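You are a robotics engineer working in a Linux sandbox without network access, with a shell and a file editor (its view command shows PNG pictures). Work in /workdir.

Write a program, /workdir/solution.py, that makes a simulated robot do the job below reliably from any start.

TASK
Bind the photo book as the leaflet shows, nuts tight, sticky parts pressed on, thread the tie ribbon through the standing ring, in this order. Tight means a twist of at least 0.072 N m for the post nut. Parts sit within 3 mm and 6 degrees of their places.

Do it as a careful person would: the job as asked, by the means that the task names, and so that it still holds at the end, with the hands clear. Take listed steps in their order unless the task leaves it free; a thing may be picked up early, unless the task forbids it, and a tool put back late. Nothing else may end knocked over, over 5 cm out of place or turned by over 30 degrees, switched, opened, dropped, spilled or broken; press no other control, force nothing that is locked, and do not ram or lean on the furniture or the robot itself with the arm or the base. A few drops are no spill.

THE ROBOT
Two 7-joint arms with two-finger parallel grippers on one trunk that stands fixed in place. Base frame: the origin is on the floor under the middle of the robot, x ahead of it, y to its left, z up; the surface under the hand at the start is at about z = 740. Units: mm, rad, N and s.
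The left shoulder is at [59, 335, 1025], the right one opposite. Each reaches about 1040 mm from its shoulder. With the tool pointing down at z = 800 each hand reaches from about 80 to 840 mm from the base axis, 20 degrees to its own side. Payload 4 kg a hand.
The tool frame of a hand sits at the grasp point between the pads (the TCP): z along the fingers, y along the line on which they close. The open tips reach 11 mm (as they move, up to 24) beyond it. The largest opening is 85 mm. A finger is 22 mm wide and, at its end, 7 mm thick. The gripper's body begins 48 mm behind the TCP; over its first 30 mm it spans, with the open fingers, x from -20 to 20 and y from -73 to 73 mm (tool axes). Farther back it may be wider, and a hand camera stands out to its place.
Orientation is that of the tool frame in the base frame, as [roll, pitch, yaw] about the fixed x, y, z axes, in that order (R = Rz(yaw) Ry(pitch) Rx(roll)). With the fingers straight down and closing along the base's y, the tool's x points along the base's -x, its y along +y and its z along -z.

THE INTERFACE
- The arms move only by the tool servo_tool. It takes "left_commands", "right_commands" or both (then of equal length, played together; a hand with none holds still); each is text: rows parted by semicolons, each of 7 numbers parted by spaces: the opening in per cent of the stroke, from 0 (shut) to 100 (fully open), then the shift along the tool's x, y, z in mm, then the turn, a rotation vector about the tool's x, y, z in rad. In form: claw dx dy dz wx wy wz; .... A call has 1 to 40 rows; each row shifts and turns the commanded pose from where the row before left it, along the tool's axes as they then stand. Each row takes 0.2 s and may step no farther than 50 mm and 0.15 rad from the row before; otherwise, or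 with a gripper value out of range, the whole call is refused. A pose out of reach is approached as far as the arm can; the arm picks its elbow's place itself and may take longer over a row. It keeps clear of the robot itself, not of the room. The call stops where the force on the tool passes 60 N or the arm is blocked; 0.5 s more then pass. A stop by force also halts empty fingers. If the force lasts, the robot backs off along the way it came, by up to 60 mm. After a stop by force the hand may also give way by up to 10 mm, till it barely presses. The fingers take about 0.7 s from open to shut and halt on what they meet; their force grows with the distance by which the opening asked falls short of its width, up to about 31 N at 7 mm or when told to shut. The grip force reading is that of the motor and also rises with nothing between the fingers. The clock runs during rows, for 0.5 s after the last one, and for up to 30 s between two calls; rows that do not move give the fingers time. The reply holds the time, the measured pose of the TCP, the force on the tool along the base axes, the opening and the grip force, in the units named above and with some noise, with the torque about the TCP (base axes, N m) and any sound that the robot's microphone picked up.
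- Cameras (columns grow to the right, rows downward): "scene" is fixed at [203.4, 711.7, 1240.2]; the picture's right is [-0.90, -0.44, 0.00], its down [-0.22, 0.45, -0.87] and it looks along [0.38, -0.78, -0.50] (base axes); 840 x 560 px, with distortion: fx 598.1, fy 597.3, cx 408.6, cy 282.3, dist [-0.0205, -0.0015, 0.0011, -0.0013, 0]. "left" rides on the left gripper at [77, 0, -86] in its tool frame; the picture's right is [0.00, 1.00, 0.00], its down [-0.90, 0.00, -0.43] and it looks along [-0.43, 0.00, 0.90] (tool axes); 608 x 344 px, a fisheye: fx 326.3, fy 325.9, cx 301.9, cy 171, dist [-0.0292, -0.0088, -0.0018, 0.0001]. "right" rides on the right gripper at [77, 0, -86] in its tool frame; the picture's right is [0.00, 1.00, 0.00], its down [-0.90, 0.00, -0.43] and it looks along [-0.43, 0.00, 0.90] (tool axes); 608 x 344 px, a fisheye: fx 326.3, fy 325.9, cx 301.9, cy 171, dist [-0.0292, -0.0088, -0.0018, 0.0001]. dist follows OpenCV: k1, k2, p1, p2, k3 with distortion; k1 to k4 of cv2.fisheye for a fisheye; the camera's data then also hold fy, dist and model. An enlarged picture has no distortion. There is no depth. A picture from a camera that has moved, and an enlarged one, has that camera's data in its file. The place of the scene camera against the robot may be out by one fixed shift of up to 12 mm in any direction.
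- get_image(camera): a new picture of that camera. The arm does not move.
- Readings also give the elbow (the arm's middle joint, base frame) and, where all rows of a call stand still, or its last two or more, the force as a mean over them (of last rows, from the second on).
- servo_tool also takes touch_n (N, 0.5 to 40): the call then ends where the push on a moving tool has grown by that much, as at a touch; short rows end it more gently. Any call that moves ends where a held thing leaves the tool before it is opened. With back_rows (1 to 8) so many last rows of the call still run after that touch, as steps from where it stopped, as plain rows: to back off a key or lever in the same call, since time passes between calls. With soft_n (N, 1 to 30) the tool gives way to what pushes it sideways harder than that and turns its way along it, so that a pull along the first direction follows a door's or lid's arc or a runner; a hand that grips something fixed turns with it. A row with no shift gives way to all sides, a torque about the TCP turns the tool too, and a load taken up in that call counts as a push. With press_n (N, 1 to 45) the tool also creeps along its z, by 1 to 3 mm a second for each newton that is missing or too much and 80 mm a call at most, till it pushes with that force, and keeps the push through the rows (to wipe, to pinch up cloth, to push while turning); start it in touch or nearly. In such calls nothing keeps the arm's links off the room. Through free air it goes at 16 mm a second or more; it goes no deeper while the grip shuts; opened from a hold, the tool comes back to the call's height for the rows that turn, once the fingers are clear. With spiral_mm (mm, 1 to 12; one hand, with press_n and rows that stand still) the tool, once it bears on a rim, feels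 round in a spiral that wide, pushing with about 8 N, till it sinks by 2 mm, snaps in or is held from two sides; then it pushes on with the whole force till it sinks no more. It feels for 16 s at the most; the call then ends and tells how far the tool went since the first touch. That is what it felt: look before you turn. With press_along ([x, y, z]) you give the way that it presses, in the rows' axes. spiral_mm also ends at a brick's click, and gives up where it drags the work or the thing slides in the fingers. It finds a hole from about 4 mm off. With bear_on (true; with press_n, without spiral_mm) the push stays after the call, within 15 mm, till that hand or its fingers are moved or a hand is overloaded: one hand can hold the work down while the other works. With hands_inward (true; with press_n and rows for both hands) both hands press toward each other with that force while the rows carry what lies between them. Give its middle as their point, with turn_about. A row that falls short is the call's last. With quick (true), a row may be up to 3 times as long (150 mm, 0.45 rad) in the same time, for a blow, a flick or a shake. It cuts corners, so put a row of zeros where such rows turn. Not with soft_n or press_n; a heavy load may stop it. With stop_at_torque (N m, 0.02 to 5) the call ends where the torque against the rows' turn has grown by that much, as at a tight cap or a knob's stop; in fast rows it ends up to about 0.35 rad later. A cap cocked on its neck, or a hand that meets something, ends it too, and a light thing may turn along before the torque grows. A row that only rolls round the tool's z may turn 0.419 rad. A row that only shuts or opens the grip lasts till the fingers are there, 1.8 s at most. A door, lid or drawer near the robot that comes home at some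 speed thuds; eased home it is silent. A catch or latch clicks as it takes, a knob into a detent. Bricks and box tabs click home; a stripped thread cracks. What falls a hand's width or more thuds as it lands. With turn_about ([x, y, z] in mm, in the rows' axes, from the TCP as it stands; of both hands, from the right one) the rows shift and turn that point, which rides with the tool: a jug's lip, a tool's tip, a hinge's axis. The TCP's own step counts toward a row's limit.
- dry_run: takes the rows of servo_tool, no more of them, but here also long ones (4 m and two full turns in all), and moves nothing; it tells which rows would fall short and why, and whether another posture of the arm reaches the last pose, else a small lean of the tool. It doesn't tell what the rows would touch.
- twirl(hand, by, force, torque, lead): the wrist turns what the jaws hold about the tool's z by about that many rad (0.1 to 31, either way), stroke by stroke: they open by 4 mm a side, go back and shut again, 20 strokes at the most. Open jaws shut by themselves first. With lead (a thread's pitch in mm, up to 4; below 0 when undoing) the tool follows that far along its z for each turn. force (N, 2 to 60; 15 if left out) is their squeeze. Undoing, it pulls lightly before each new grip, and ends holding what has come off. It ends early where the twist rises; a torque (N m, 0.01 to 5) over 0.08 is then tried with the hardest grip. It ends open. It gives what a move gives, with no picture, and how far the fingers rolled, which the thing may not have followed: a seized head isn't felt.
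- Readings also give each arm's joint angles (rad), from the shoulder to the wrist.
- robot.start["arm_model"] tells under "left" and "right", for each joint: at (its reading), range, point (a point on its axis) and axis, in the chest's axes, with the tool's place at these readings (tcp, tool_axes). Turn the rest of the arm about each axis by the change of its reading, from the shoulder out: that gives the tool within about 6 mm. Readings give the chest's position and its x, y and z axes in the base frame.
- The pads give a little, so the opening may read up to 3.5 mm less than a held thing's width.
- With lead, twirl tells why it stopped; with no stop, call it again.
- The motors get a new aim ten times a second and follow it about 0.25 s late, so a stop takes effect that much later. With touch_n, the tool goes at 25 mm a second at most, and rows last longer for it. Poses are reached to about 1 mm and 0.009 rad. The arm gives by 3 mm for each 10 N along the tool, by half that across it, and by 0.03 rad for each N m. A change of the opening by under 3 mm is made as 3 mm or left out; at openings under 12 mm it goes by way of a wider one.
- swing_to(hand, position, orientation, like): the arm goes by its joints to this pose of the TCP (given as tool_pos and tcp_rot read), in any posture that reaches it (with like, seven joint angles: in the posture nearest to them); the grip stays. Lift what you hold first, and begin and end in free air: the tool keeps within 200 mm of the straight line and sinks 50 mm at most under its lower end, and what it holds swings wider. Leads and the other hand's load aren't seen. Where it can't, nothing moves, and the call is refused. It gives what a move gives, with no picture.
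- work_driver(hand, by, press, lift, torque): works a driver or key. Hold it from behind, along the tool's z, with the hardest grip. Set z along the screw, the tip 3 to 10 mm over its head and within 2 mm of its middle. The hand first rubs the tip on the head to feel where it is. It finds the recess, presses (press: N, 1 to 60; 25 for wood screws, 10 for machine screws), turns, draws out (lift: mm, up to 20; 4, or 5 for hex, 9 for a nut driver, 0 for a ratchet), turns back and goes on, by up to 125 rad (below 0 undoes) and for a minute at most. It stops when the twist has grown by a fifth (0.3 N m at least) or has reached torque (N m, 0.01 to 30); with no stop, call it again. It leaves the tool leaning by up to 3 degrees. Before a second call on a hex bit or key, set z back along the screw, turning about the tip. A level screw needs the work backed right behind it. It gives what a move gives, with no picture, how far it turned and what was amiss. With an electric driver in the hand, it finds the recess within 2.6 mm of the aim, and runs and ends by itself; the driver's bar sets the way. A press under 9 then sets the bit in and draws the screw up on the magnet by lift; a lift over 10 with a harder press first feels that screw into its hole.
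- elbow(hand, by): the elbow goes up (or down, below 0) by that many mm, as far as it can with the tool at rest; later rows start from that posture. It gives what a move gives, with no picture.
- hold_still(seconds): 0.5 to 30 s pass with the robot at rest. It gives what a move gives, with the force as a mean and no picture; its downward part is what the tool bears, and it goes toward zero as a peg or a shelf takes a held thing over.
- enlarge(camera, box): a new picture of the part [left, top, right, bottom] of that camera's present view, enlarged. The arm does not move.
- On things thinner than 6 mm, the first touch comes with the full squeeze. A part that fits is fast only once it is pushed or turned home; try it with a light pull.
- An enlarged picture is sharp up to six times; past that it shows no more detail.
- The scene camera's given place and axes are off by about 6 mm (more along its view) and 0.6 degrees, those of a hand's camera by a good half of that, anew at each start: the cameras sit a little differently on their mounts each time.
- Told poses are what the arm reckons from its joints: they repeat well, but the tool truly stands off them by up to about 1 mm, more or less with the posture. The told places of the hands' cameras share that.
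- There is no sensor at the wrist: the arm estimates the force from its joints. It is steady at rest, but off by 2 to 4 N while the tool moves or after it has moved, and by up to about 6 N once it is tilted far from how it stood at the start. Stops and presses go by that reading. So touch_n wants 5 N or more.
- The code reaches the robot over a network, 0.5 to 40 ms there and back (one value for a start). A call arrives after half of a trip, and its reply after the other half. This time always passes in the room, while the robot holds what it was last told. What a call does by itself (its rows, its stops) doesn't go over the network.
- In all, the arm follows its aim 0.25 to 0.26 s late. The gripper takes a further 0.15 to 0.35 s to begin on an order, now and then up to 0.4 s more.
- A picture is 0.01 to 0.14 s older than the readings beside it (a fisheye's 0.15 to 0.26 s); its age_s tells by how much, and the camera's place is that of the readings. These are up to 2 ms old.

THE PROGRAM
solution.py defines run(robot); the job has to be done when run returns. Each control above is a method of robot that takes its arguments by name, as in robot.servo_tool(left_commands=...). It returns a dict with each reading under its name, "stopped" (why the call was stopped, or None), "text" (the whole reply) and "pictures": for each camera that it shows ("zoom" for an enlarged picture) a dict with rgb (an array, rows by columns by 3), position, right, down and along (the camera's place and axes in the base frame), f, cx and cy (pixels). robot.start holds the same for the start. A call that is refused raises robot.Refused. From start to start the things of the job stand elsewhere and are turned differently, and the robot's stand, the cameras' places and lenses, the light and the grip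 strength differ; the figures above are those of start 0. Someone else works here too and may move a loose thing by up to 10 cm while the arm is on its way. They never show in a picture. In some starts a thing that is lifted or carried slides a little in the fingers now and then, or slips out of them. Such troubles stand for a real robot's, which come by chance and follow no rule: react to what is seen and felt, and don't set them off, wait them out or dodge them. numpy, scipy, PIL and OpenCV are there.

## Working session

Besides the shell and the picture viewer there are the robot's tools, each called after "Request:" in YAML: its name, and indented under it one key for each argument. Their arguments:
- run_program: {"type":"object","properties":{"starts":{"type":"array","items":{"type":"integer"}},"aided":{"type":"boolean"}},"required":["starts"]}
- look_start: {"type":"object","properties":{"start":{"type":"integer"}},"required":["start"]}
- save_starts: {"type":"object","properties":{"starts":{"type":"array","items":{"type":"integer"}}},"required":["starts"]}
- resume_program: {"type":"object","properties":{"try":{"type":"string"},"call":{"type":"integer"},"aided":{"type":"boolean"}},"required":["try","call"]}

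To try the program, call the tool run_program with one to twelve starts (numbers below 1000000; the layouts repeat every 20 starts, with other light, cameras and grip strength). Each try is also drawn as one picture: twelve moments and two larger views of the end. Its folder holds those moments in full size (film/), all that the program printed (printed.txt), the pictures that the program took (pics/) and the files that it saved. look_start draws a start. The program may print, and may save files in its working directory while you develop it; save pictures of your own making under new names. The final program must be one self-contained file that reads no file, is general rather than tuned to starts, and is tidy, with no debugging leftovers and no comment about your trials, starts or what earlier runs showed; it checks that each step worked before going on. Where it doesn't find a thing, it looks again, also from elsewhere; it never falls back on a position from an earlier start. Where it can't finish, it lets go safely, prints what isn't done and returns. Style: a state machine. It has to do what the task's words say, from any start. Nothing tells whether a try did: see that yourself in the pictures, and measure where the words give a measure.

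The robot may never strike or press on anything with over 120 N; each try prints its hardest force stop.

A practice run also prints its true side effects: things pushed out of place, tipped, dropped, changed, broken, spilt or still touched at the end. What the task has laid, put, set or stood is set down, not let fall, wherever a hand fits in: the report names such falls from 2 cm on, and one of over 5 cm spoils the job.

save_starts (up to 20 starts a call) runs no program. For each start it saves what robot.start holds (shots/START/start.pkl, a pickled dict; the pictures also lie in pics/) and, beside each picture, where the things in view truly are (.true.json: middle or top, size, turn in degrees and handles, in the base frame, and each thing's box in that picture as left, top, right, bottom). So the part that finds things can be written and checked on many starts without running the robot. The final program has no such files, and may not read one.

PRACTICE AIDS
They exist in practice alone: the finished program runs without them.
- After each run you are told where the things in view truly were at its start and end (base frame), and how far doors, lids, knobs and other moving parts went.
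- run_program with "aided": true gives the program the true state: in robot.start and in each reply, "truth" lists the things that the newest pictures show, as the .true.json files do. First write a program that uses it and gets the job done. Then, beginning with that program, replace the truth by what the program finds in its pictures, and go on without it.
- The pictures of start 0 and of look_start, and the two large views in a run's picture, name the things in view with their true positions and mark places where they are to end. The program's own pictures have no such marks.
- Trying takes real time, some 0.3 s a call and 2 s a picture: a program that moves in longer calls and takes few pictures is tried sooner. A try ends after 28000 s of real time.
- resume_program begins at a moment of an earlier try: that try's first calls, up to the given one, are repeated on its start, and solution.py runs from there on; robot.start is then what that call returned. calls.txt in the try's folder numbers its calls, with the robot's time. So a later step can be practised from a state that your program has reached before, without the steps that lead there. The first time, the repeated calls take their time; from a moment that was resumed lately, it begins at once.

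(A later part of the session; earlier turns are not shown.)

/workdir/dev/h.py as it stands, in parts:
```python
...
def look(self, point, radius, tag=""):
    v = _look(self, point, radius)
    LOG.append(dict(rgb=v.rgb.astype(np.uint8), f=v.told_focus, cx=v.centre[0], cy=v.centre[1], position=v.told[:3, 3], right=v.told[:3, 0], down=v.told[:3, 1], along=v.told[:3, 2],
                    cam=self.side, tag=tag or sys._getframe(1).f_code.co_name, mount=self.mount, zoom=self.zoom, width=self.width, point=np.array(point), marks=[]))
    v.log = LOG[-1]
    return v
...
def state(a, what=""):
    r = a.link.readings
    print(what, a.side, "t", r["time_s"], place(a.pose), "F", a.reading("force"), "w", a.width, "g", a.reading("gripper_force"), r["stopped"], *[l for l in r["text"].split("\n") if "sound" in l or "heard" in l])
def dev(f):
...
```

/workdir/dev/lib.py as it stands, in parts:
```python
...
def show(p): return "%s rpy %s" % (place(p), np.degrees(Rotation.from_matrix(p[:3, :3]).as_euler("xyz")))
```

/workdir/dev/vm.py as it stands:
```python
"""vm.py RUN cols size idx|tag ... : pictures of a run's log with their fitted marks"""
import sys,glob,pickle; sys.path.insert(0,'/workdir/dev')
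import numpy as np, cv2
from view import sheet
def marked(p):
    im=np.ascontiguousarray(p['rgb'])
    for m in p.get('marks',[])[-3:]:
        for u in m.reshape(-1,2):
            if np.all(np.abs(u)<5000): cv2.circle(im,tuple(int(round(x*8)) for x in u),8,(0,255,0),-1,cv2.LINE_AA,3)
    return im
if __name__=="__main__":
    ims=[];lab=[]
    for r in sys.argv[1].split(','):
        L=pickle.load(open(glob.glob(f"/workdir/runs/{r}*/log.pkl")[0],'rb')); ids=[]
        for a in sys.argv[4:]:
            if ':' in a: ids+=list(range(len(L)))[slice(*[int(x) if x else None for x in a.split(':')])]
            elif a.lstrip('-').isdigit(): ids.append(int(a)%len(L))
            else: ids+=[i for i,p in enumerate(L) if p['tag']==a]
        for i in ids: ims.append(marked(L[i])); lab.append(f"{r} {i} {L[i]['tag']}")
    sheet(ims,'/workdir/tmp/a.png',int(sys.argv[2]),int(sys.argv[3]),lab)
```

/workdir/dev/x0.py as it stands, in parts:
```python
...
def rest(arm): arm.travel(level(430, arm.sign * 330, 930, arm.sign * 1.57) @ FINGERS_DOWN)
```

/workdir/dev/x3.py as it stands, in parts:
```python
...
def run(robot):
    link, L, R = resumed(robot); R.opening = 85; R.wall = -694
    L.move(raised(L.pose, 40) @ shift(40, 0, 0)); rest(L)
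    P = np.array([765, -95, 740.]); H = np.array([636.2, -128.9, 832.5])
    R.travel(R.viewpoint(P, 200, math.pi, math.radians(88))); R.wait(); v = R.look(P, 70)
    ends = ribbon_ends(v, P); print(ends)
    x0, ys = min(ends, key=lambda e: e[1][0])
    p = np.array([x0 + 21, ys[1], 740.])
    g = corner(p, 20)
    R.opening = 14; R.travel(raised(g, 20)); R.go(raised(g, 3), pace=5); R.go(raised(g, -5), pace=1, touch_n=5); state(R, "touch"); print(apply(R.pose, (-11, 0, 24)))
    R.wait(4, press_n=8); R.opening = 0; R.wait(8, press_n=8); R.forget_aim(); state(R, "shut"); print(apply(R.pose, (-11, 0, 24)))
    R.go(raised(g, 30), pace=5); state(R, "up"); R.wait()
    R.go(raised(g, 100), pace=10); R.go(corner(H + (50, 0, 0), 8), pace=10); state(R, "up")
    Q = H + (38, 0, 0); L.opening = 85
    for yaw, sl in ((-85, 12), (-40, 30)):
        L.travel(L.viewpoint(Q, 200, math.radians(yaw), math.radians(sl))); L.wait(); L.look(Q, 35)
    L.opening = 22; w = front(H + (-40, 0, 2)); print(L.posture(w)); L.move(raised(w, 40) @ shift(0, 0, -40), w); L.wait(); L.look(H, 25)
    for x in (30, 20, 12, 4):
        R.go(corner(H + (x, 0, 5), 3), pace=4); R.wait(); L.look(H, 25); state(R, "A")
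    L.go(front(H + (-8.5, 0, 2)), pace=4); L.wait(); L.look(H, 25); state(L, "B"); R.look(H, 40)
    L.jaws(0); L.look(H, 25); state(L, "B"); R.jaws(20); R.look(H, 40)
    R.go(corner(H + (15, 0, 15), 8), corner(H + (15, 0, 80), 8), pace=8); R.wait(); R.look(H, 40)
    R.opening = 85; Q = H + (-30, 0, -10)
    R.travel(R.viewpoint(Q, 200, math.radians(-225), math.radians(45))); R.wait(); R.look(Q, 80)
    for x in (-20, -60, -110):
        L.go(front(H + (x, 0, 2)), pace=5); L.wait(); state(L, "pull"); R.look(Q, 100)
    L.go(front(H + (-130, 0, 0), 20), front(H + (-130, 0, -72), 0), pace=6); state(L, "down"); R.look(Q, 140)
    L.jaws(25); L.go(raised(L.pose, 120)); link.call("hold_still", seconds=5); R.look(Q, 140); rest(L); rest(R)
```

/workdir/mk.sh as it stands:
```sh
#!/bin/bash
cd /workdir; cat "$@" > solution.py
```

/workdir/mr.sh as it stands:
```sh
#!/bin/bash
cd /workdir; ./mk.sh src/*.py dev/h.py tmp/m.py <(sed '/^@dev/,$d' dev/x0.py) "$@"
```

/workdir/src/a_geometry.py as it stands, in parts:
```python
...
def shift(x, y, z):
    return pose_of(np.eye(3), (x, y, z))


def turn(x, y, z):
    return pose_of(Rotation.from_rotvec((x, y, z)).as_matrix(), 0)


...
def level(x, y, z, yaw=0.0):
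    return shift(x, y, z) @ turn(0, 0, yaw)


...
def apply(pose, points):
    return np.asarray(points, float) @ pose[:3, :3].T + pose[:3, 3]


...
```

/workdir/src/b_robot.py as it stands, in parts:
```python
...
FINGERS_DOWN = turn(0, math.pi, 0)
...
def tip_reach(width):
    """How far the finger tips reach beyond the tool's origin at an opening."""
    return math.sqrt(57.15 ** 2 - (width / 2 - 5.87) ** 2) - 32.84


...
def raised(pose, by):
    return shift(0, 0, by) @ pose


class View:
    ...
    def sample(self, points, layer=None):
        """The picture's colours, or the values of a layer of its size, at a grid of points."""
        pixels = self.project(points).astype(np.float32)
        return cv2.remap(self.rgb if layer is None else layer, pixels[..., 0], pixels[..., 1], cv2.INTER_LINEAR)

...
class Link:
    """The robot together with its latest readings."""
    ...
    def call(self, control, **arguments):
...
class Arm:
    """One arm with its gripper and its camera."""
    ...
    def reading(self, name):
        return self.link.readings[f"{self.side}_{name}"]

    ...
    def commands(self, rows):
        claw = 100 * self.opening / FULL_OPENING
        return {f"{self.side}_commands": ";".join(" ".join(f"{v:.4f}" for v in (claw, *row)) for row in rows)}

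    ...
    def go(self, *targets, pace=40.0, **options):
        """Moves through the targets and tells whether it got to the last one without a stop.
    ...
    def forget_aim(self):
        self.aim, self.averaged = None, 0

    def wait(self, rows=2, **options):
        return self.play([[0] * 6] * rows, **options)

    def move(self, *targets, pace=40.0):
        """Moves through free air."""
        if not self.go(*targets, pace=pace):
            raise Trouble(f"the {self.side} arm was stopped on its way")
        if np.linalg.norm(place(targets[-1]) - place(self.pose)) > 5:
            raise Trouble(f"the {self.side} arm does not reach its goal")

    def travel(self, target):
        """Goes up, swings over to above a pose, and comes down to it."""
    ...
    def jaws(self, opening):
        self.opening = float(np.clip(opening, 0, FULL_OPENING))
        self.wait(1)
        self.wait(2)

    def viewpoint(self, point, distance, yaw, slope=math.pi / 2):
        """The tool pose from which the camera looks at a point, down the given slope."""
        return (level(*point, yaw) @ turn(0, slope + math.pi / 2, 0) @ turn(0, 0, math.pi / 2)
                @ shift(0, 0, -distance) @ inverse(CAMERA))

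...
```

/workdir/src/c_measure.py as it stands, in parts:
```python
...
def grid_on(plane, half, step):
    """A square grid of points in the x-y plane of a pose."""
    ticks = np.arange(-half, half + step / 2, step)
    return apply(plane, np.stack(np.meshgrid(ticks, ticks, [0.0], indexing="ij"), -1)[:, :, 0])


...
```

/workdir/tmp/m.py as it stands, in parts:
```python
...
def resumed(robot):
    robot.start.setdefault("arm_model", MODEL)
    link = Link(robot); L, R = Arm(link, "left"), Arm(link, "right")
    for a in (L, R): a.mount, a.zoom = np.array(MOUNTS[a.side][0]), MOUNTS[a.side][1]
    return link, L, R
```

View /workdir/tmp/a.png

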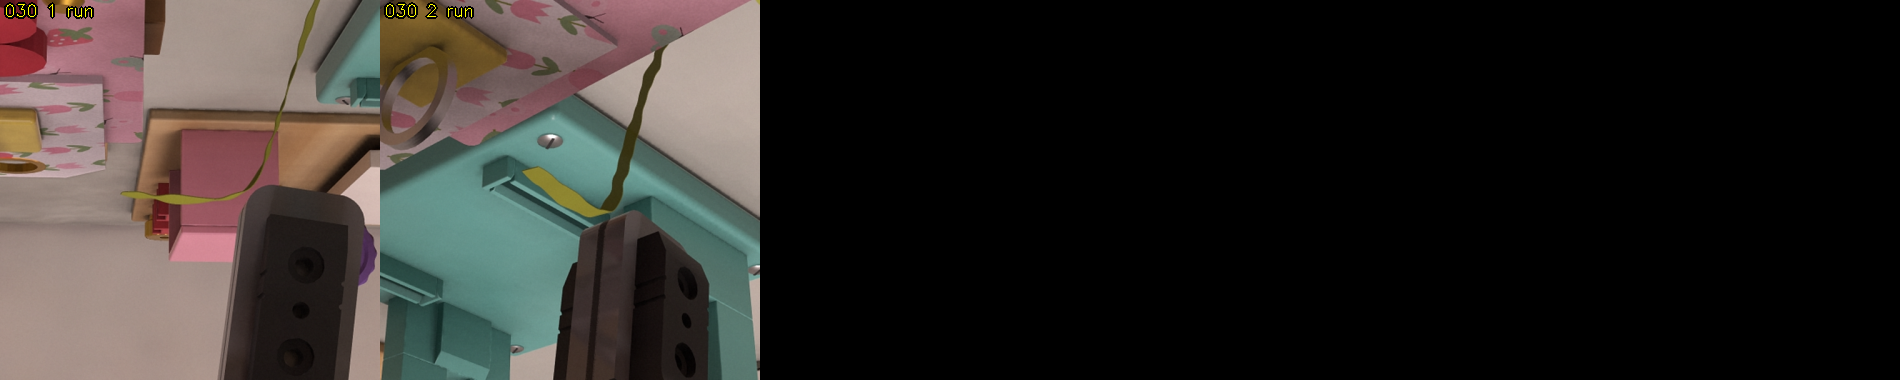

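```bash
cd /workdir; ls runs/030_start5 runs/030_start5/film; tail -5 runs/030_start5/calls.txt | cut -c1-600
```

```text
runs/030_start5:
calls.txt
film
film.png
log.pkl
out.txt
pics
printed.txt
solution.py

runs/030_start5/film:
00_1059s.png
01_1059s.png
02_1059s.png
03_1059s.png
04_1059s.png
05_1059s.png
06_1113s.png
07_1113s.png
08_1113s.png
09_1113s.png
10_1113s.png
11_1113s.png
626 1108.5 s swing_to
627 1109.7 s servo_tool
628 1110.6 s servo_tool
629 1110.6 s enlarge
630 1113.1 s servo_tool
```

View /workdir/runs/030_start5/film.png

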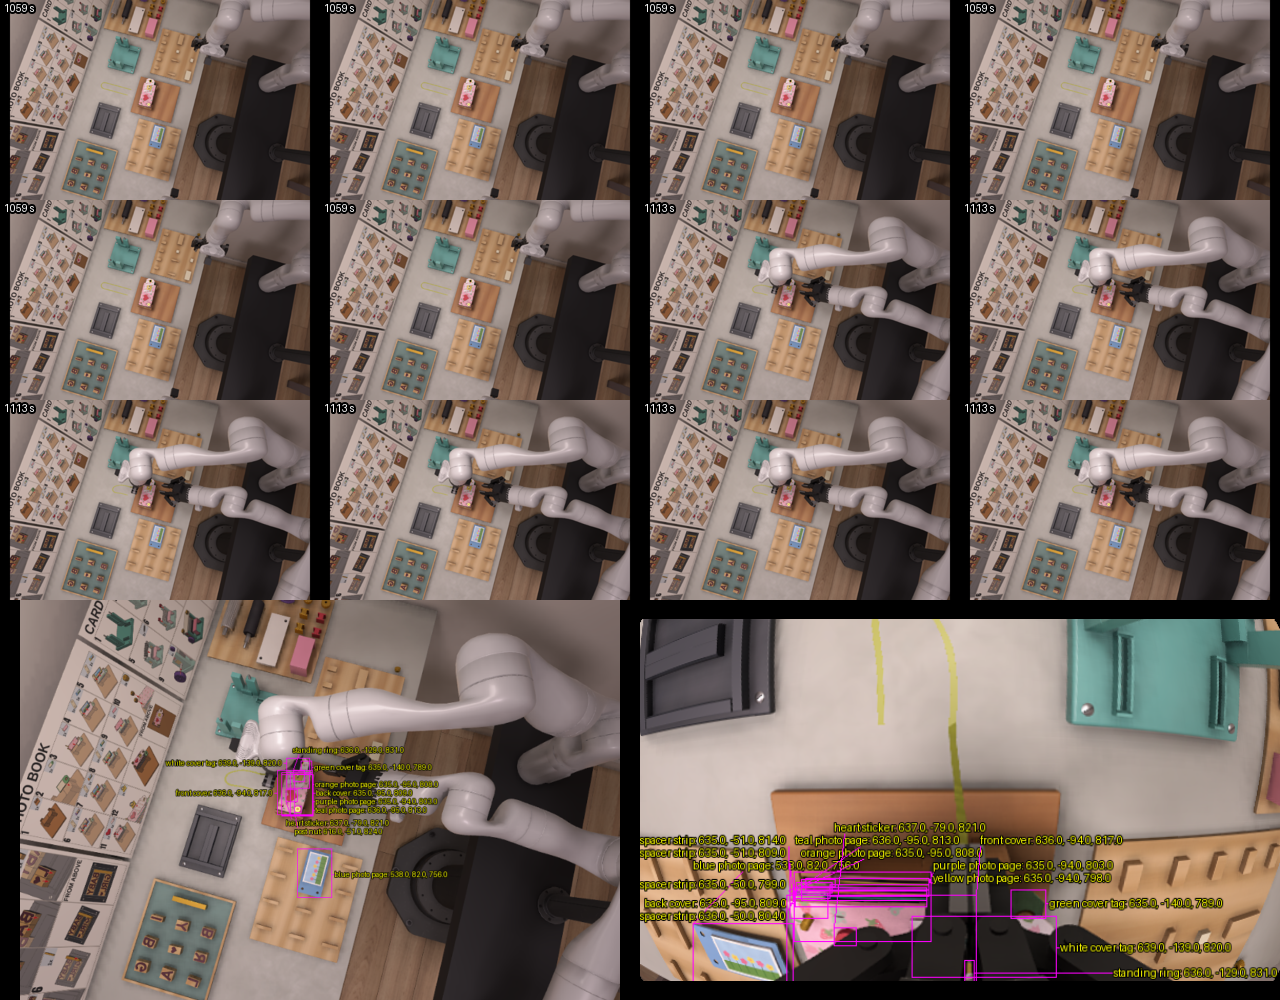

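```bash
cd /workdir; cat > dev/x4.py <<'E'
def corner(p, lean): return level(*p, math.pi) @ FINGERS_DOWN @ turn(0, math.radians(lean), 0) @ shift(11, 0, -tip_reach(2))
def front(p, lean=52): return level(*p, 0) @ FINGERS_DOWN @ turn(0, -math.radians(lean), 0) @ shift(0, 0, -tip_reach(2))
@dev
def run(robot):
    link, L, R = resumed(robot); R.opening = 0; R.wall = -694; L.opening = 22
    H = np.array([636.2, -128.9, 832.5]); print(robot.start["text"][:900]); print(show(L.pose), show(front(H + (-40, 0, 2))))
    L.move(front(H + (-80, 0, 10), 60))
    for ra in (8, 0, -8):
        R.go(corner(H + (5, 0, 20), ra)); state(R); print(show(corner(H + (5, 0, 20), ra)))
        for la in (45, 52, 60, 68):
            rows = L.rows([front(H + (-60, 0, 22), la)], 50) ; L.aim = front(H + (-60, 0, 22), la); n = len(rows)
            rows += L.rows([front(H + (0, 0, 22), la)], 5); L.forget_aim()
            print(ra, la, n, link.call("dry_run", **L.commands(rows))["text"][:500])
E
./mr.sh dev/x4.py
```

```text
(no output)
```

Request:
resume_program:
  try: "030_start5"
  call: 630

```text
start 5: the program ran to its end; ended at 1114 s after 1 calls; force stops 0; side effects: book ribbon is still touched; picture: runs/031_start5/film.png
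truly, at the start (base frame, mm): green cover tag middle [552.0, -437.0, 755.0], turned -90.0 degrees; back cover middle [552.0, -282.0, 773.0], turned -90.0 degrees; blue photo page middle [540.0, 82.0, 756.0], turned -92.0 degrees; spacer strip middle [635.0, -254.0, 755.0], turned -90.0 degrees; yellow photo page middle [622.0, 213.0, 756.0], turned -89.0 degrees; spacer strip middle [635.0, -302.0, 755.0], turned -90.0 degrees; purple photo page middle [457.0, 82.0, 756.0], turned -88.0 degrees; spacer strip middle [635.0, -350.0, 755.0], turned -90.0 degrees; orange photo page middle [623.0, 83.0, 756.0], turned -91.0 degrees; spacer strip middle [635.0, -398.0, 755.0], turned -90.0 degrees; teal photo page middle [456.0, 212.0, 756.0], turned -89.0 degrees; spacer strip middle [635.0, -446.0, 755.0], turned -90.0 degrees; front cover middle [539.0, 212.0, 755.0], turned -90.0 degrees; white cover tag middle [469.0, -265.0, 755.0], turned -90.0 degrees; heart sticker middle [470.0, -342.0, 756.0], turned -90.0 degrees; standing ring middle [471.0, -311.0, 760.0], turned 2.0 degrees
truly, at the end (base frame, mm): green cover tag middle [635.0, -140.0, 789.0], turned -90.0 degrees; back cover middle [635.0, -95.0, 809.0], turned -90.0 degrees; blue photo page middle [538.0, 82.0, 756.0], turned -89.0 degrees; spacer strip middle [635.0, -51.0, 794.0], turned -90.0 degrees; yellow photo page middle [635.0, -94.0, 798.0], turned -90.0 degrees; spacer strip middle [635.0, -50.0, 799.0], turned -89.0 degrees; purple photo page middle [635.0, -94.0, 803.0], turned -89.0 degrees; spacer strip middle [636.0, -50.0, 804.0], turned -88.0 degrees; orange photo page middle [635.0, -95.0, 808.0], turned -89.0 degrees; spacer strip middle [635.0, -51.0, 809.0], turned -88.0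 degrees; teal photo page middle [636.0, -95.0, 813.0], turned -89.0 degrees; spacer strip middle [635.0, -51.0, 814.0], turned -88.0 degrees; front cover middle [636.0, -94.0, 817.0], turned -88.0 degrees; white cover tag middle [639.0, -139.0, 820.0], turned -89.0 degrees; heart sticker middle [637.0, -79.0, 821.0], turned -88.0 degrees; standing ring middle [636.0, -129.0, 831.0], turned -90.0 degrees
```

```bash
cd /workdir; cat runs/031*/out.txt
```

```text
time_s: 1113.1
left_tool_pos: [558.6, -123.1, 913.1]
left_tcp_rot: [3.112, 0.859, 3.012]
left_force: [-0.4, -1.1, 1.0]
left_torque: [0.21, -0.08, 0.13]
left_gripper_width: 22.1
left_gripper_force: 0.2
left_joint angles: [1.714, 1.424, 1.714, 1.642, -1.454, 0.843, -3.063]
left_elbow: [12.9, -85.0, 1080.0]
left hand out of reach, approached as far as the arm can: row 6 (row 6: joint 7 at its end (1 is at the shoulder); short by 14.0 mm and 0.122 rad)
right_tool_pos: [693.6, -128.9, 857.6]
right_tcp_rot: [3.138, -0.136, 0.005]
right_force: [0.0, -0.3, 0.1]
right_torque: [-0.21, 0.08, -0.09]
right_gripper_width: 0.0
right_gripper_force: 34.3
right_joint angles: [0.307, 0.916, -0.047, 1.037, 0.098, 1.063, -0.37]
right_elbow: [380.0, -234.9, 1281.1]
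left joints allow a turn about the tool's z of: [6.283, 0.0]
chest position: [-0.2, 0.1, 1024.8]
chest axes: [[1.0, 0.0, 0.0], [0.0, 1.0, 0.0], [0
[ 558.6 -123.1  913.1] rpy [178.3   49.22 172.57] [ 577.21 -128.9   849.34] rpy [180.  52. 180.]
Traceback (most recent call last):
  File "solution.py", line 662, in run
    try: f(robot)
         ~^^^^^^^
  File "solution.py", line 745, in run
    L.move(front(H + (-80, 0, 10), 60))
    ~~~~~~^^^^^^^^^^^^^^^^^^^^^^^^^^^^^
  File "solution.py", line 312, in move
    raise Trouble(f"the {self.side} arm does not reach its goal")
<run_path>.Trouble: the left arm does not reach its goal
```

```bash
cd /workdir; python - <<'E'
s=open('dev/x3.py').read()
a=s.index("    Q = H + (38, 0, 0)"); b=s.index("    for x in (30, 20, 12, 4)")
s=s[:a]+"""    Q = H + (38, 0, 0); L.opening = 85
    for yaw in (-32, 0, 32, 0):
        L.move(L.viewpoint(Q, 210, math.radians(yaw), math.radians(20))); L.wait(); L.look(Q, 35); print(L.reading("joint angles"))
    L.opening = 22; w = front(H + (-40, 0, 2)); L.move(w); L.wait(); L.look(H, 25); print(L.reading("joint angles"))
"""+s[b:]
s=s.replace("    R.go(raised(g, 100), pace=10);","    L.travel(front(H + (-70, 0, 30))); print(L.reading('joint angles'))\n    R.go(raised(g, 100), pace=10);")
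open('dev/x3.py','w').write(s)
s=open('dev/h.py').read()
s=s.replace("""        if "sound" in l""","""        if "out of reach" in l: print("   SHORT", l[:250])
        if "sound" in l""")
open('dev/h.py','w').write(s)
E
./mr.sh dev/x3.py
```

```text
(no output)
```

Request:
resume_program:
  try: "025_start5"
  call: 603

```text
start 5: the program ran to its end; ended at 1187 s after 85 calls; force stops 0; side effects: none; picture: runs/032_start5/film.png
truly, at the start (base frame, mm): green cover tag middle [552.0, -437.0, 755.0], turned -90.0 degrees; back cover middle [552.0, -282.0, 773.0], turned -90.0 degrees; blue photo page middle [540.0, 82.0, 756.0], turned -92.0 degrees; spacer strip middle [635.0, -254.0, 755.0], turned -90.0 degrees; yellow photo page middle [622.0, 213.0, 756.0], turned -89.0 degrees; spacer strip middle [635.0, -302.0, 755.0], turned -90.0 degrees; purple photo page middle [457.0, 82.0, 756.0], turned -88.0 degrees; spacer strip middle [635.0, -350.0, 755.0], turned -90.0 degrees; orange photo page middle [623.0, 83.0, 756.0], turned -91.0 degrees; spacer strip middle [635.0, -398.0, 755.0], turned -90.0 degrees; teal photo page middle [456.0, 212.0, 756.0], turned -89.0 degrees; spacer strip middle [635.0, -446.0, 755.0], turned -90.0 degrees; front cover middle [539.0, 212.0, 755.0], turned -90.0 degrees; white cover tag middle [469.0, -265.0, 755.0], turned -90.0 degrees; heart sticker middle [470.0, -342.0, 756.0], turned -90.0 degrees; standing ring middle [471.0, -311.0, 760.0], turned 2.0 degrees
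truly, at the end (base frame, mm): green cover tag middle [635.0, -140.0, 789.0], turned -90.0 degrees; back cover middle [635.0, -95.0, 809.0], turned -90.0 degrees; blue photo page middle [538.0, 82.0, 756.0], turned -89.0 degrees; spacer strip middle [635.0, -51.0, 794.0], turned -90.0 degrees; yellow photo page middle [635.0, -94.0, 798.0], turned -90.0 degrees; spacer strip middle [635.0, -50.0, 799.0], turned -89.0 degrees; purple photo page middle [635.0, -94.0, 803.0], turned -89.0 degrees; spacer strip middle [636.0, -50.0, 804.0], turned -88.0 degrees; orange photo page middle [635.0, -95.0, 808.0], turned -89.0 degrees; spacer strip middle [635.0, -51.0, 809.0], turned -88.0 degrees; teal photo page middle [636.0, -95.0, 813.0], turned -89.0 degrees; spacer strip middle [635.0, -51.0, 814.0], turned -88.0 degrees; front cover middle [636.0, -94.0, 817.0], turned -88.0 degrees; white cover tag middle [639.0, -139.0, 820.0], turned -89.0 degrees; heart sticker middle [637.0, -79.0, 821.0], turned -88.0 degrees; standing ring middle [636.0, -129.0, 831.0], turned -90.0 degrees
```

```bash
cd /workdir; cat runs/032*/out.txt; python dev/vm.py 032 5 380 1:
```

```text
[(np.float64(730.6000000000005), [np.float64(-110.7758241758234), np.float64(-110.58165137614604), np.float64(-110.46407766990215)]), (np.float64(740.2000000000006), [np.float64(-78.59999999999879), np.float64(-78.39999999999877), np.float64(-78.34432989690599)])]
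   STOP servo_tool stopped in row 8 (right hand): the force on the tool changed by as much as was asked; the commanded pose now lies on the row's line, as far along as t [754.2, -111.1, 766.5] [-0.3, 0.8, 1.0] [0.363, 1.056, 0.019, 1.103, 0.173, 0.66, -0.476]
touch right t 1079.7 [ 754.2 -111.1  766.5] F [-0.3, 0.8, 1.0] w 13.9 g 0.0 stopped in row 8 (right hand): the force on the tool changed by as much as was asked; the commanded pose now lies on the row's line, as far along as the tool got
[ 752.12 -111.14  740.18]
shut right t 1083.8 [ 756.7 -109.7  766.1] F [-1.6, 1.1, 7.4] w 0.0 g 34.6 None
[ 754.75 -109.67  739.77]
up right t 1085.9 [ 754.  -111.4  790.1] F [0.2, 0.7, -0.7] w 0.0 g 34.6 None
[1.107, 0.84, 0.04, 1.595, 1.389, 0.759, 0.953]
up right t 1097.1 [ 694.2 -129.5  857.5] F [1.3, 0.3, 0.1] w 0.0 g 34.7 None
[0.698, 0.674, 0.005, 1.744, 1.995, 0.106, 1.042]
[1.578, 1.269, 1.463, 1.433, 2.061, -0.756, -0.255]
[1.237, 1.464, 1.805, 0.421, 2.159, -1.58, -1.302]
[1.571, 1.23, 1.4, 1.431, 2.142, -0.705, -0.298]
[1.669, 1.358, 1.365, 1.562, 2.047, -0.48, -0.325]
A right t 1114.3 [ 676.1 -128.5  861.8] F [-0.1, 0.8, 2.0] w 0.0 g 34.8 None
A right t 1116.6 [ 665.6 -128.9  862.2] F [0.8, 0.3, -0.1] w 0.0 g 34.9 None
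A right t 1118.7 [ 657.8 -128.8  861.8] F [0.6, 0.0, 0.1] w 0.0 g 34.8 None
A right t 1120.8 [ 649.7 -128.8  861.8] F [0.9, -0.7, -0.5] w 0.0 g 34.3 None
B left t 1124.1 [ 608.6 -128.9  849.3] F [-2.3, -2.7, 1.2] w 21.4 g 0.1 None
B left t 1126.4 [ 608.6 -128.9  849.2] F [-2.3, -2.7, 1.1] w 0.0 g 34.7 None
pull left t 1139.1 [ 597.4 -128.8  848.9] F [0.5, -2.7, 1.4] w 0.0 g 34.7 None
pull left t 1142.6 [ 557.5 -129.4  849.1] F [1.7, -1.6, -0.3] w 0.0 g 34.9 None
pull left t 1148.3 [ 507.7 -129.   849. ] F [0.2, -1.7, 0.1] w 0.0 g 34.6 None
down left t 1152.3 [ 506.3 -129.4  785. ] F [0.5, -1.0, -0.2] w 0.0 g 34.9 None
```

View /workdir/tmp/a.png

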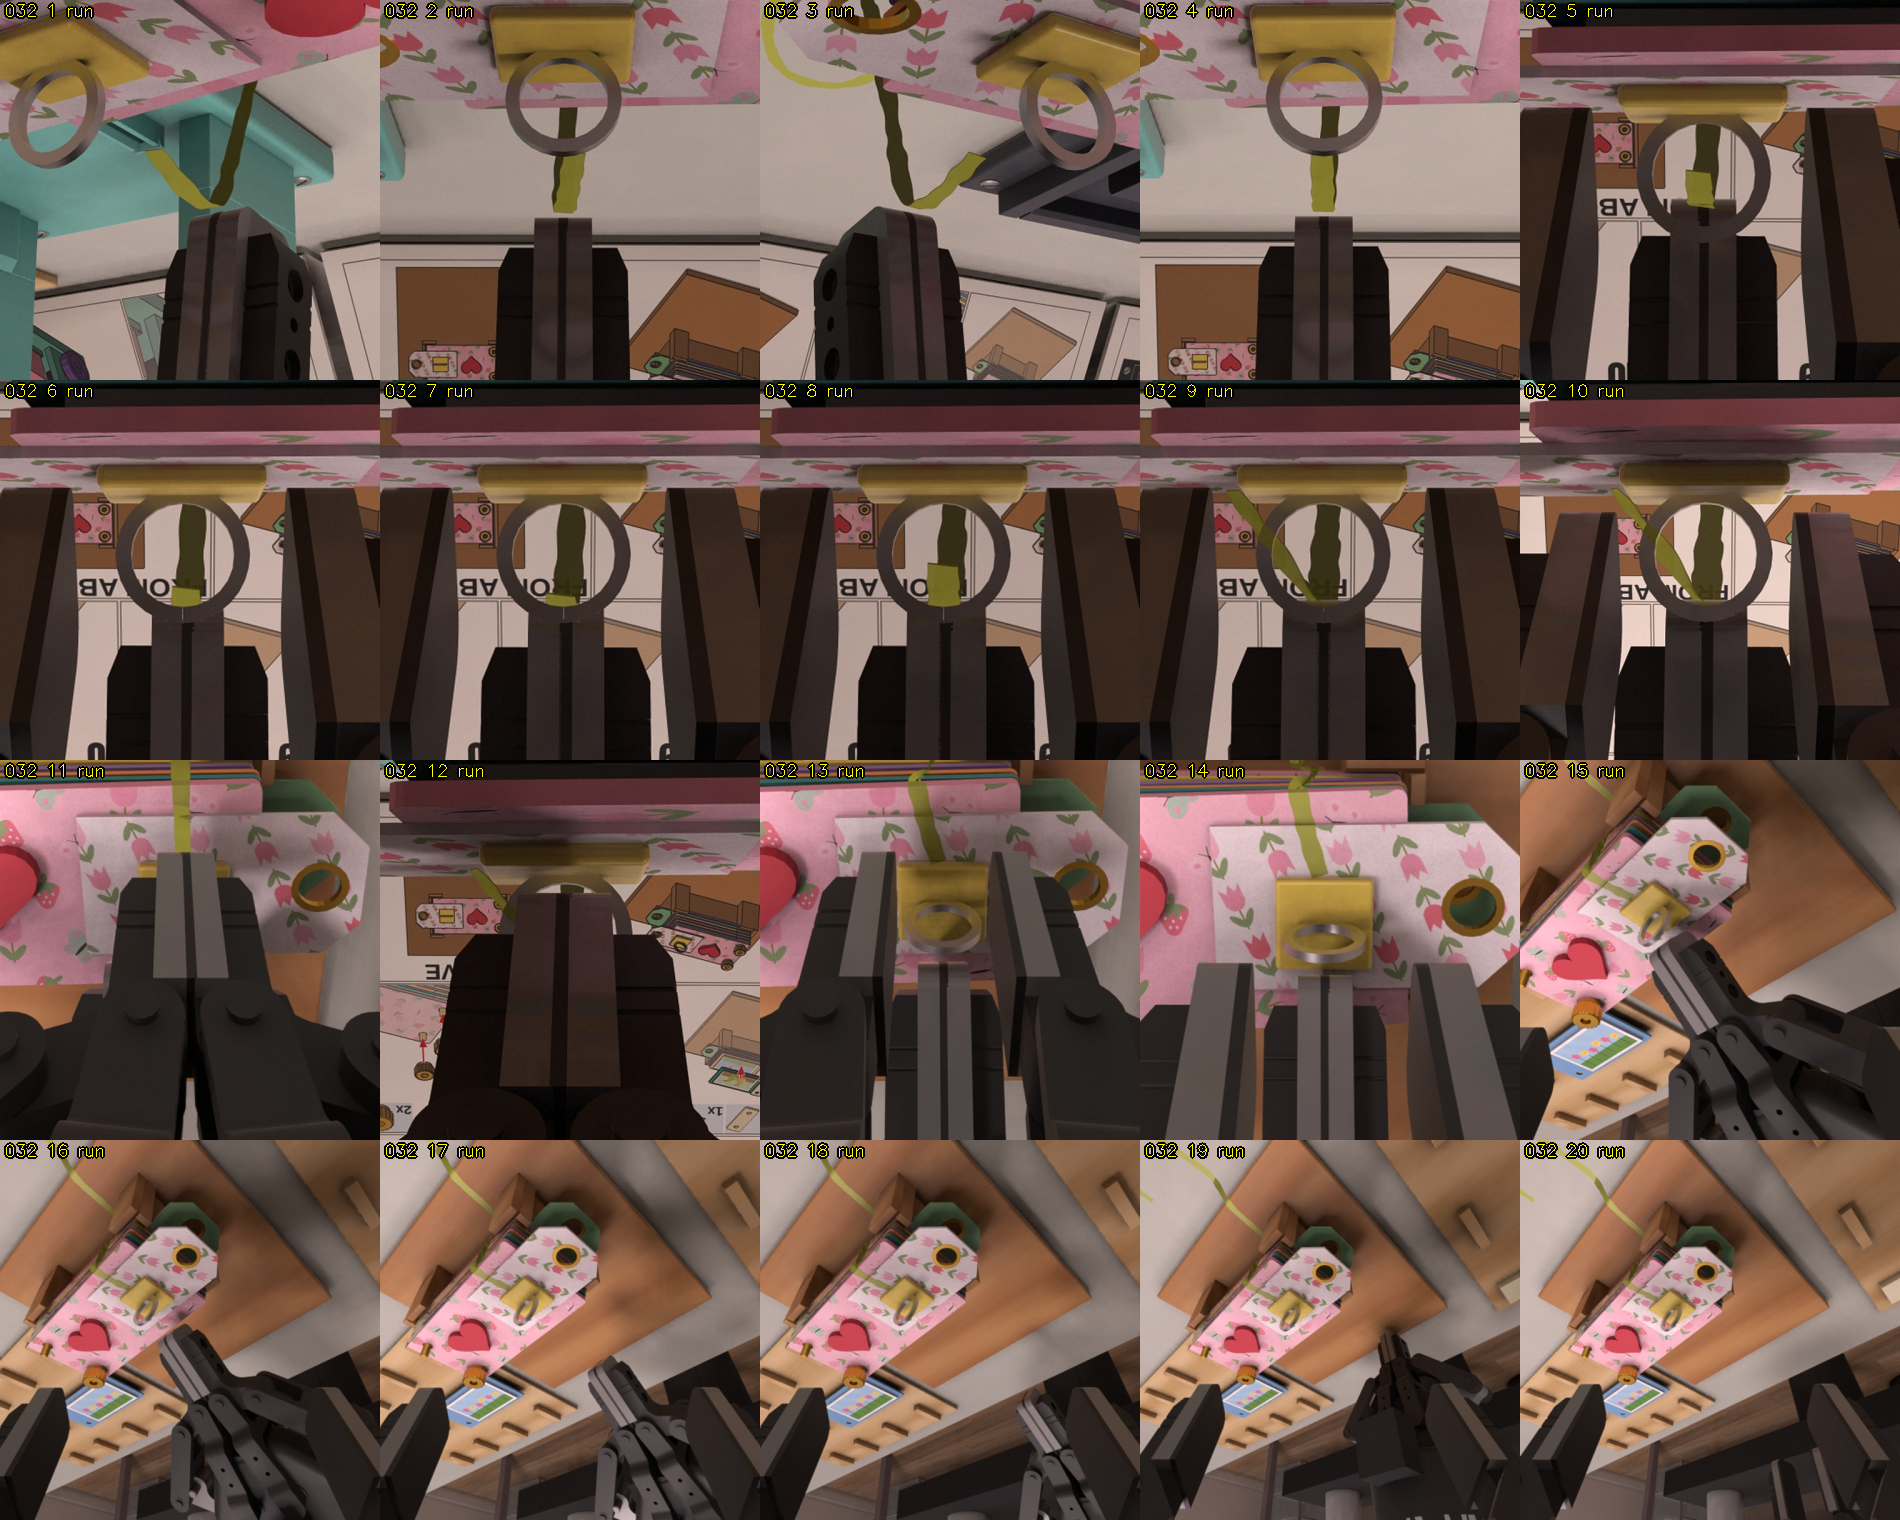

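```bash
cd /workdir; python - <<'E'
s=open('dev/x3.py').read()
a=s.index("    Q = H + (38, 0, 0)"); b=s.index("    L.go(front(H + (-8.5")
s=s[:a]+"""    Q = H + (10, 0, 0); L.opening = 60
    L.move(L.viewpoint(Q, 200, math.radians(-35), math.radians(20))); L.wait(); L.look(Q + (25, 0, 0), 35)
    for x in (32, 32, 26, 20, 14, 9, 4.5, 4.5):
        R.go(corner(H + (x, 0, 1.5), 10), pace=3); R.wait(); L.look(Q, 32)
    L.opening = 22; w = front(H + (-40, 0, 2)); L.move(w); L.wait(); L.look(H, 25); print(L.reading("joint angles"))
"""+s[b:]
s=s.replace("corner(p, 20)","corner(p, 25)").replace("corner(H + (50, 0, 0), 8)","corner(H + (50, 0, 0), 10)").replace("15), 8), corner(H + (15, 0, 80), 8)","15), 10), corner(H + (15, 0, 80), 10)")
open('dev/x3.py','w').write(s)
E
./mr.sh dev/x3.py
```

```text
(no output)
```

Request:
resume_program:
  try: "025_start5"
  call: 603

```text
start 5: the program ran to its end; ended at 1175 s after 88 calls; force stops 0; side effects: none; picture: runs/033_start5/film.png
truly, at the start (base frame, mm): green cover tag middle [552.0, -437.0, 755.0], turned -90.0 degrees; back cover middle [552.0, -282.0, 773.0], turned -90.0 degrees; blue photo page middle [540.0, 82.0, 756.0], turned -92.0 degrees; spacer strip middle [635.0, -254.0, 755.0], turned -90.0 degrees; yellow photo page middle [622.0, 213.0, 756.0], turned -89.0 degrees; spacer strip middle [635.0, -302.0, 755.0], turned -90.0 degrees; purple photo page middle [457.0, 82.0, 756.0], turned -88.0 degrees; spacer strip middle [635.0, -350.0, 755.0], turned -90.0 degrees; orange photo page middle [623.0, 83.0, 756.0], turned -91.0 degrees; spacer strip middle [635.0, -398.0, 755.0], turned -90.0 degrees; teal photo page middle [456.0, 212.0, 756.0], turned -89.0 degrees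; spacer strip middle [635.0, -446.0, 755.0], turned -90.0 degrees; front cover middle [539.0, 212.0, 755.0], turned -90.0 degrees; white cover tag middle [469.0, -265.0, 755.0], turned -90.0 degrees; heart sticker middle [470.0, -342.0, 756.0], turned -90.0 degrees; standing ring middle [471.0, -311.0, 760.0], turned 2.0 degrees
truly, at the end (base frame, mm): green cover tag middle [635.0, -140.0, 789.0], turned -90.0 degrees; back cover middle [635.0, -95.0, 809.0], turned -90.0 degrees; blue photo page middle [538.0, 82.0, 756.0], turned -89.0 degrees; spacer strip middle [635.0, -51.0, 794.0], turned -90.0 degrees; yellow photo page middle [635.0, -94.0, 798.0], turned -90.0 degrees; spacer strip middle [635.0, -50.0, 799.0], turned -89.0 degrees; purple photo page middle [635.0, -94.0, 803.0], turned -89.0 degrees; spacer strip middle [636.0, -50.0, 804.0], turned -88.0 degrees; orange photo page middle [635.0, -95.0, 808.0], turned -89.0 degrees; spacer strip middle [635.0, -51.0, 809.0], turned -88.0 degrees; teal photo page middle [636.0, -95.0, 813.0], turned -89.0 degrees; spacer strip middle [635.0, -51.0, 814.0], turned -88.0 degrees; front cover middle [636.0, -94.0, 817.0], turned -88.0 degrees; white cover tag middle [639.0, -139.0, 820.0], turned -89.0 degrees; heart sticker middle [637.0, -79.0, 821.0], turned -88.0 degrees; standing ring middle [636.0, -129.0, 831.0], turned -90.0 degrees
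```

```bash
cd /workdir; cat runs/033*/out.txt | cut -c1-200; python dev/vm.py 033 6 320 1:
```

```text
[(np.float64(730.6000000000005), [np.float64(-110.7758241758234), np.float64(-110.58165137614604), np.float64(-110.46407766990215)]), (np.float64(740.2000000000006), [np.float64(-78.59999999999879), n
   STOP servo_tool stopped in row 8 (right hand): the force on the tool changed by as much as was asked; the commanded pose now lies on the row's line, as far along as t [751.4, -110.7, 766.6] [-0.3, 
touch right t 1079.7 [ 751.4 -110.7  766.6] F [-0.3, 2.3, 0.1] w 13.9 g 0.2 stopped in row 8 (right hand): the force on the tool changed by as much as was asked; the commanded pose now lies on the row
[ 751.67 -110.76  740.2 ]
shut right t 1084.0 [ 755.6 -110.7  766.2] F [-2.6, 0.0, 7.1] w 0.0 g 34.3 None
[ 755.76 -110.66  739.8 ]
up right t 1086.1 [ 750.9 -110.5  790.9] F [0.5, 0.5, -0.7] w 0.0 g 34.7 None
[1.103, 0.836, 0.04, 1.592, 1.379, 0.752, 0.962]
up right t 1097.3 [ 692.1 -128.9  858.6] F [0.2, 0.2, 0.1] w 0.0 g 34.7 None
[1.035, 0.911, 0.01, 1.534, 1.442, 0.737, 0.939]
B left t 1123.2 [ 608.5 -129.   849.5] F [-1.7, -0.5, 0.6] w 22.4 g 0.2 None
B left t 1125.3 [ 608.5 -129.   849.5] F [-1.7, -0.7, 0.5] w 0.0 g 31.5 None
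pull left t 1138.8 [ 597.3 -129.4  849.5] F [-0.7, -0.6, -0.1] w 0.0 g 31.5 None
pull left t 1142.1 [ 558.1 -129.2  849. ] F [0.8, -1.4, 0.6] w 0.0 g 31.2 None
pull left t 1146.0 [ 507.5 -128.9  849.4] F [2.3, -1.5, 1.8] w 0.0 g 31.8 None
down left t 1150.0 [ 506.  -128.6  784.5] F [-0.7, -0.8, 1.0] w 0.0 g 31.6 None
```

View /workdir/tmp/a.png

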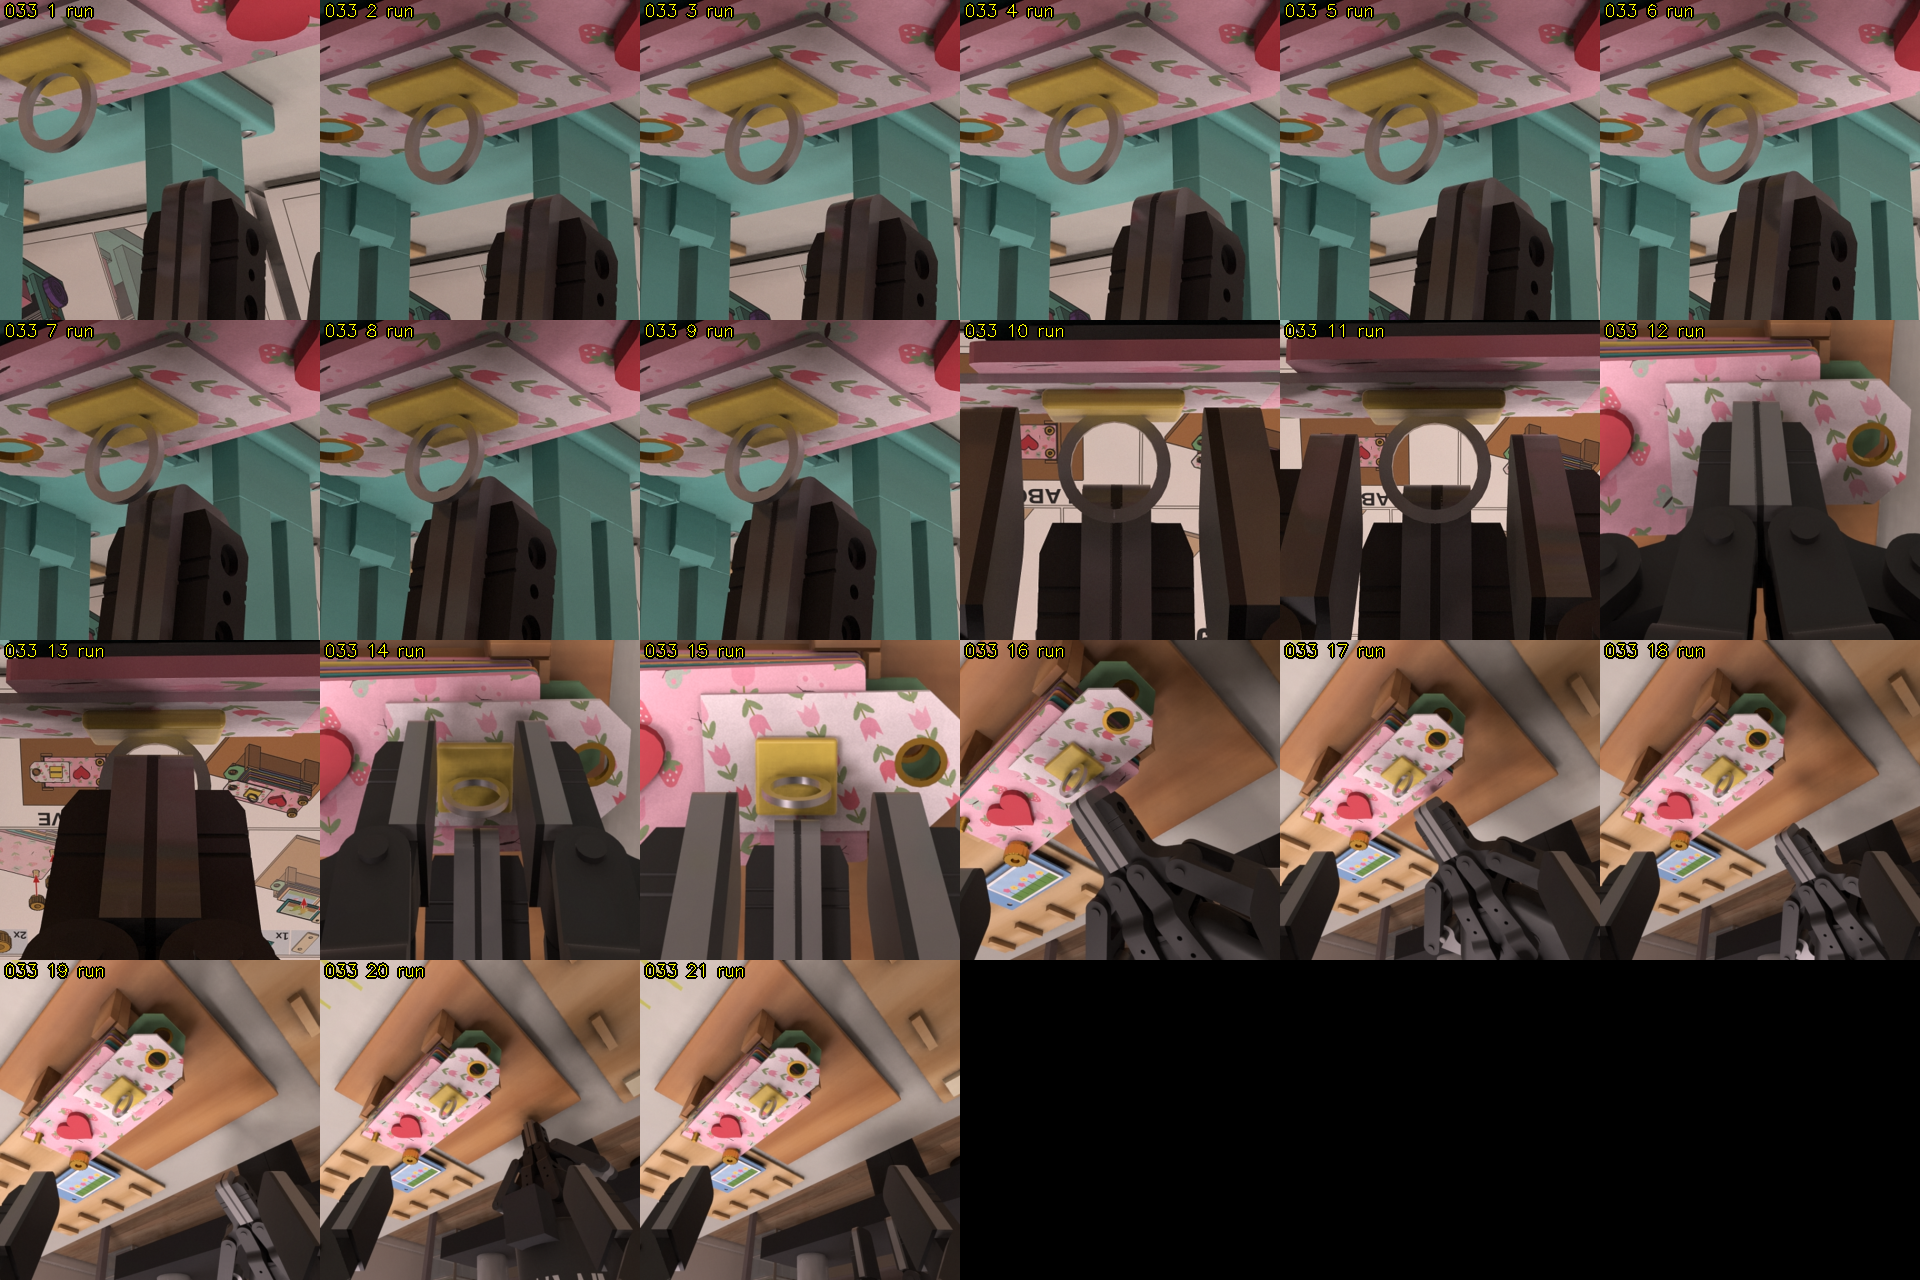

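```bash
cd /workdir; cat > dev/x4.py <<'E'
def ribbon_ends(v, P):
    pts = grid_on(level(P[0], P[1], 740.5), 70, 0.4); c = v.sample(pts)
    m = ((c[..., 1] - c[..., 2]) / (c.sum(2) + 30) > 0.08) & (c[..., 1] > 0.85 * c[..., 0])
    n, lab = cv2.connectedComponents(m.astype(np.uint8)); out = []
    for k in range(1, n):
        q = pts[lab == k]
        if len(q) > 500:
            x0 = np.sort(q[:, 0])[5]; out.append((x0, [q[(q[:, 0] > x0 + a) & (q[:, 0] < x0 + a + 4), 1].mean() for a in (0, 25, 30)]))
    return out
def corner(p, lean): return level(*p, math.pi) @ FINGERS_DOWN @ turn(0, math.radians(lean), 0) @ shift(11, 0, -tip_reach(2))
@dev
def run(robot):
    link = Link(robot); L, R = Arm(link, "left"), Arm(link, "right")
    T = {t["name"]: t for t in robot.start["truth"]}
    J = np.array(T["heart sticker"]["centre"]) + [165, 248, 0]; R.wall = J[1] - 600
    rest(L); P = np.array([J[0] + 130, J[1], 740.]); Q = P + (-45, -16, 92)
    L.travel(L.viewpoint(Q, 260, math.radians(-80), math.radians(12)))
    for lean, mode in ((0, 0), (0, 1), (6, 0), (6, 1), (12, 0), (12, 1), (16, 0), (16, 1), (20, 0), (20, 1)):
        R.opening = 85; R.travel(R.viewpoint(P, 200, math.pi, math.radians(88))); R.wait(); v = R.look(P, 70)
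        x0, ys = min(ribbon_ends(v, P), key=lambda e: e[1][0]); print(lean, mode, x0, np.array(ys))
        p = np.array([x0 + 24, ys[1], 740.]); g = corner(p, lean)
        R.opening = 16; R.travel(raised(g, 20)); R.go(raised(g, 3), pace=5); R.go(raised(g, -5), pace=1, touch_n=5); print(apply(R.pose, (-11, 0, 24)))
        if mode: R.wait(4, press_n=8); R.opening = 0; R.wait(8, press_n=8); R.forget_aim()
        else: R.go(raised(R.pose, -1.5)); R.jaws(0)
        state(R, "shut"); print(apply(R.pose, (-11, 0, 24)))
        R.go(raised(g, 30), pace=5); R.go(raised(g, 92), corner(Q, lean), pace=10); R.wait(); L.look(Q, 35, "%d %d" % (lean, mode))
        link.call("hold_still", seconds=8); R.go(corner(Q + (-20, 0, 0), max(lean - 8, 0)), pace=4); R.wait(); L.look(Q + (-20, 0, 0), 35)
        R.go(raised(g, 60), raised(g, 2), pace=8); R.jaws(16); R.go(raised(g, 30))
E
./mk.sh src/*.py dev/h.py <(sed '/^@dev/,$d' dev/x0.py) dev/x4.py
```

```text
(no output)
```

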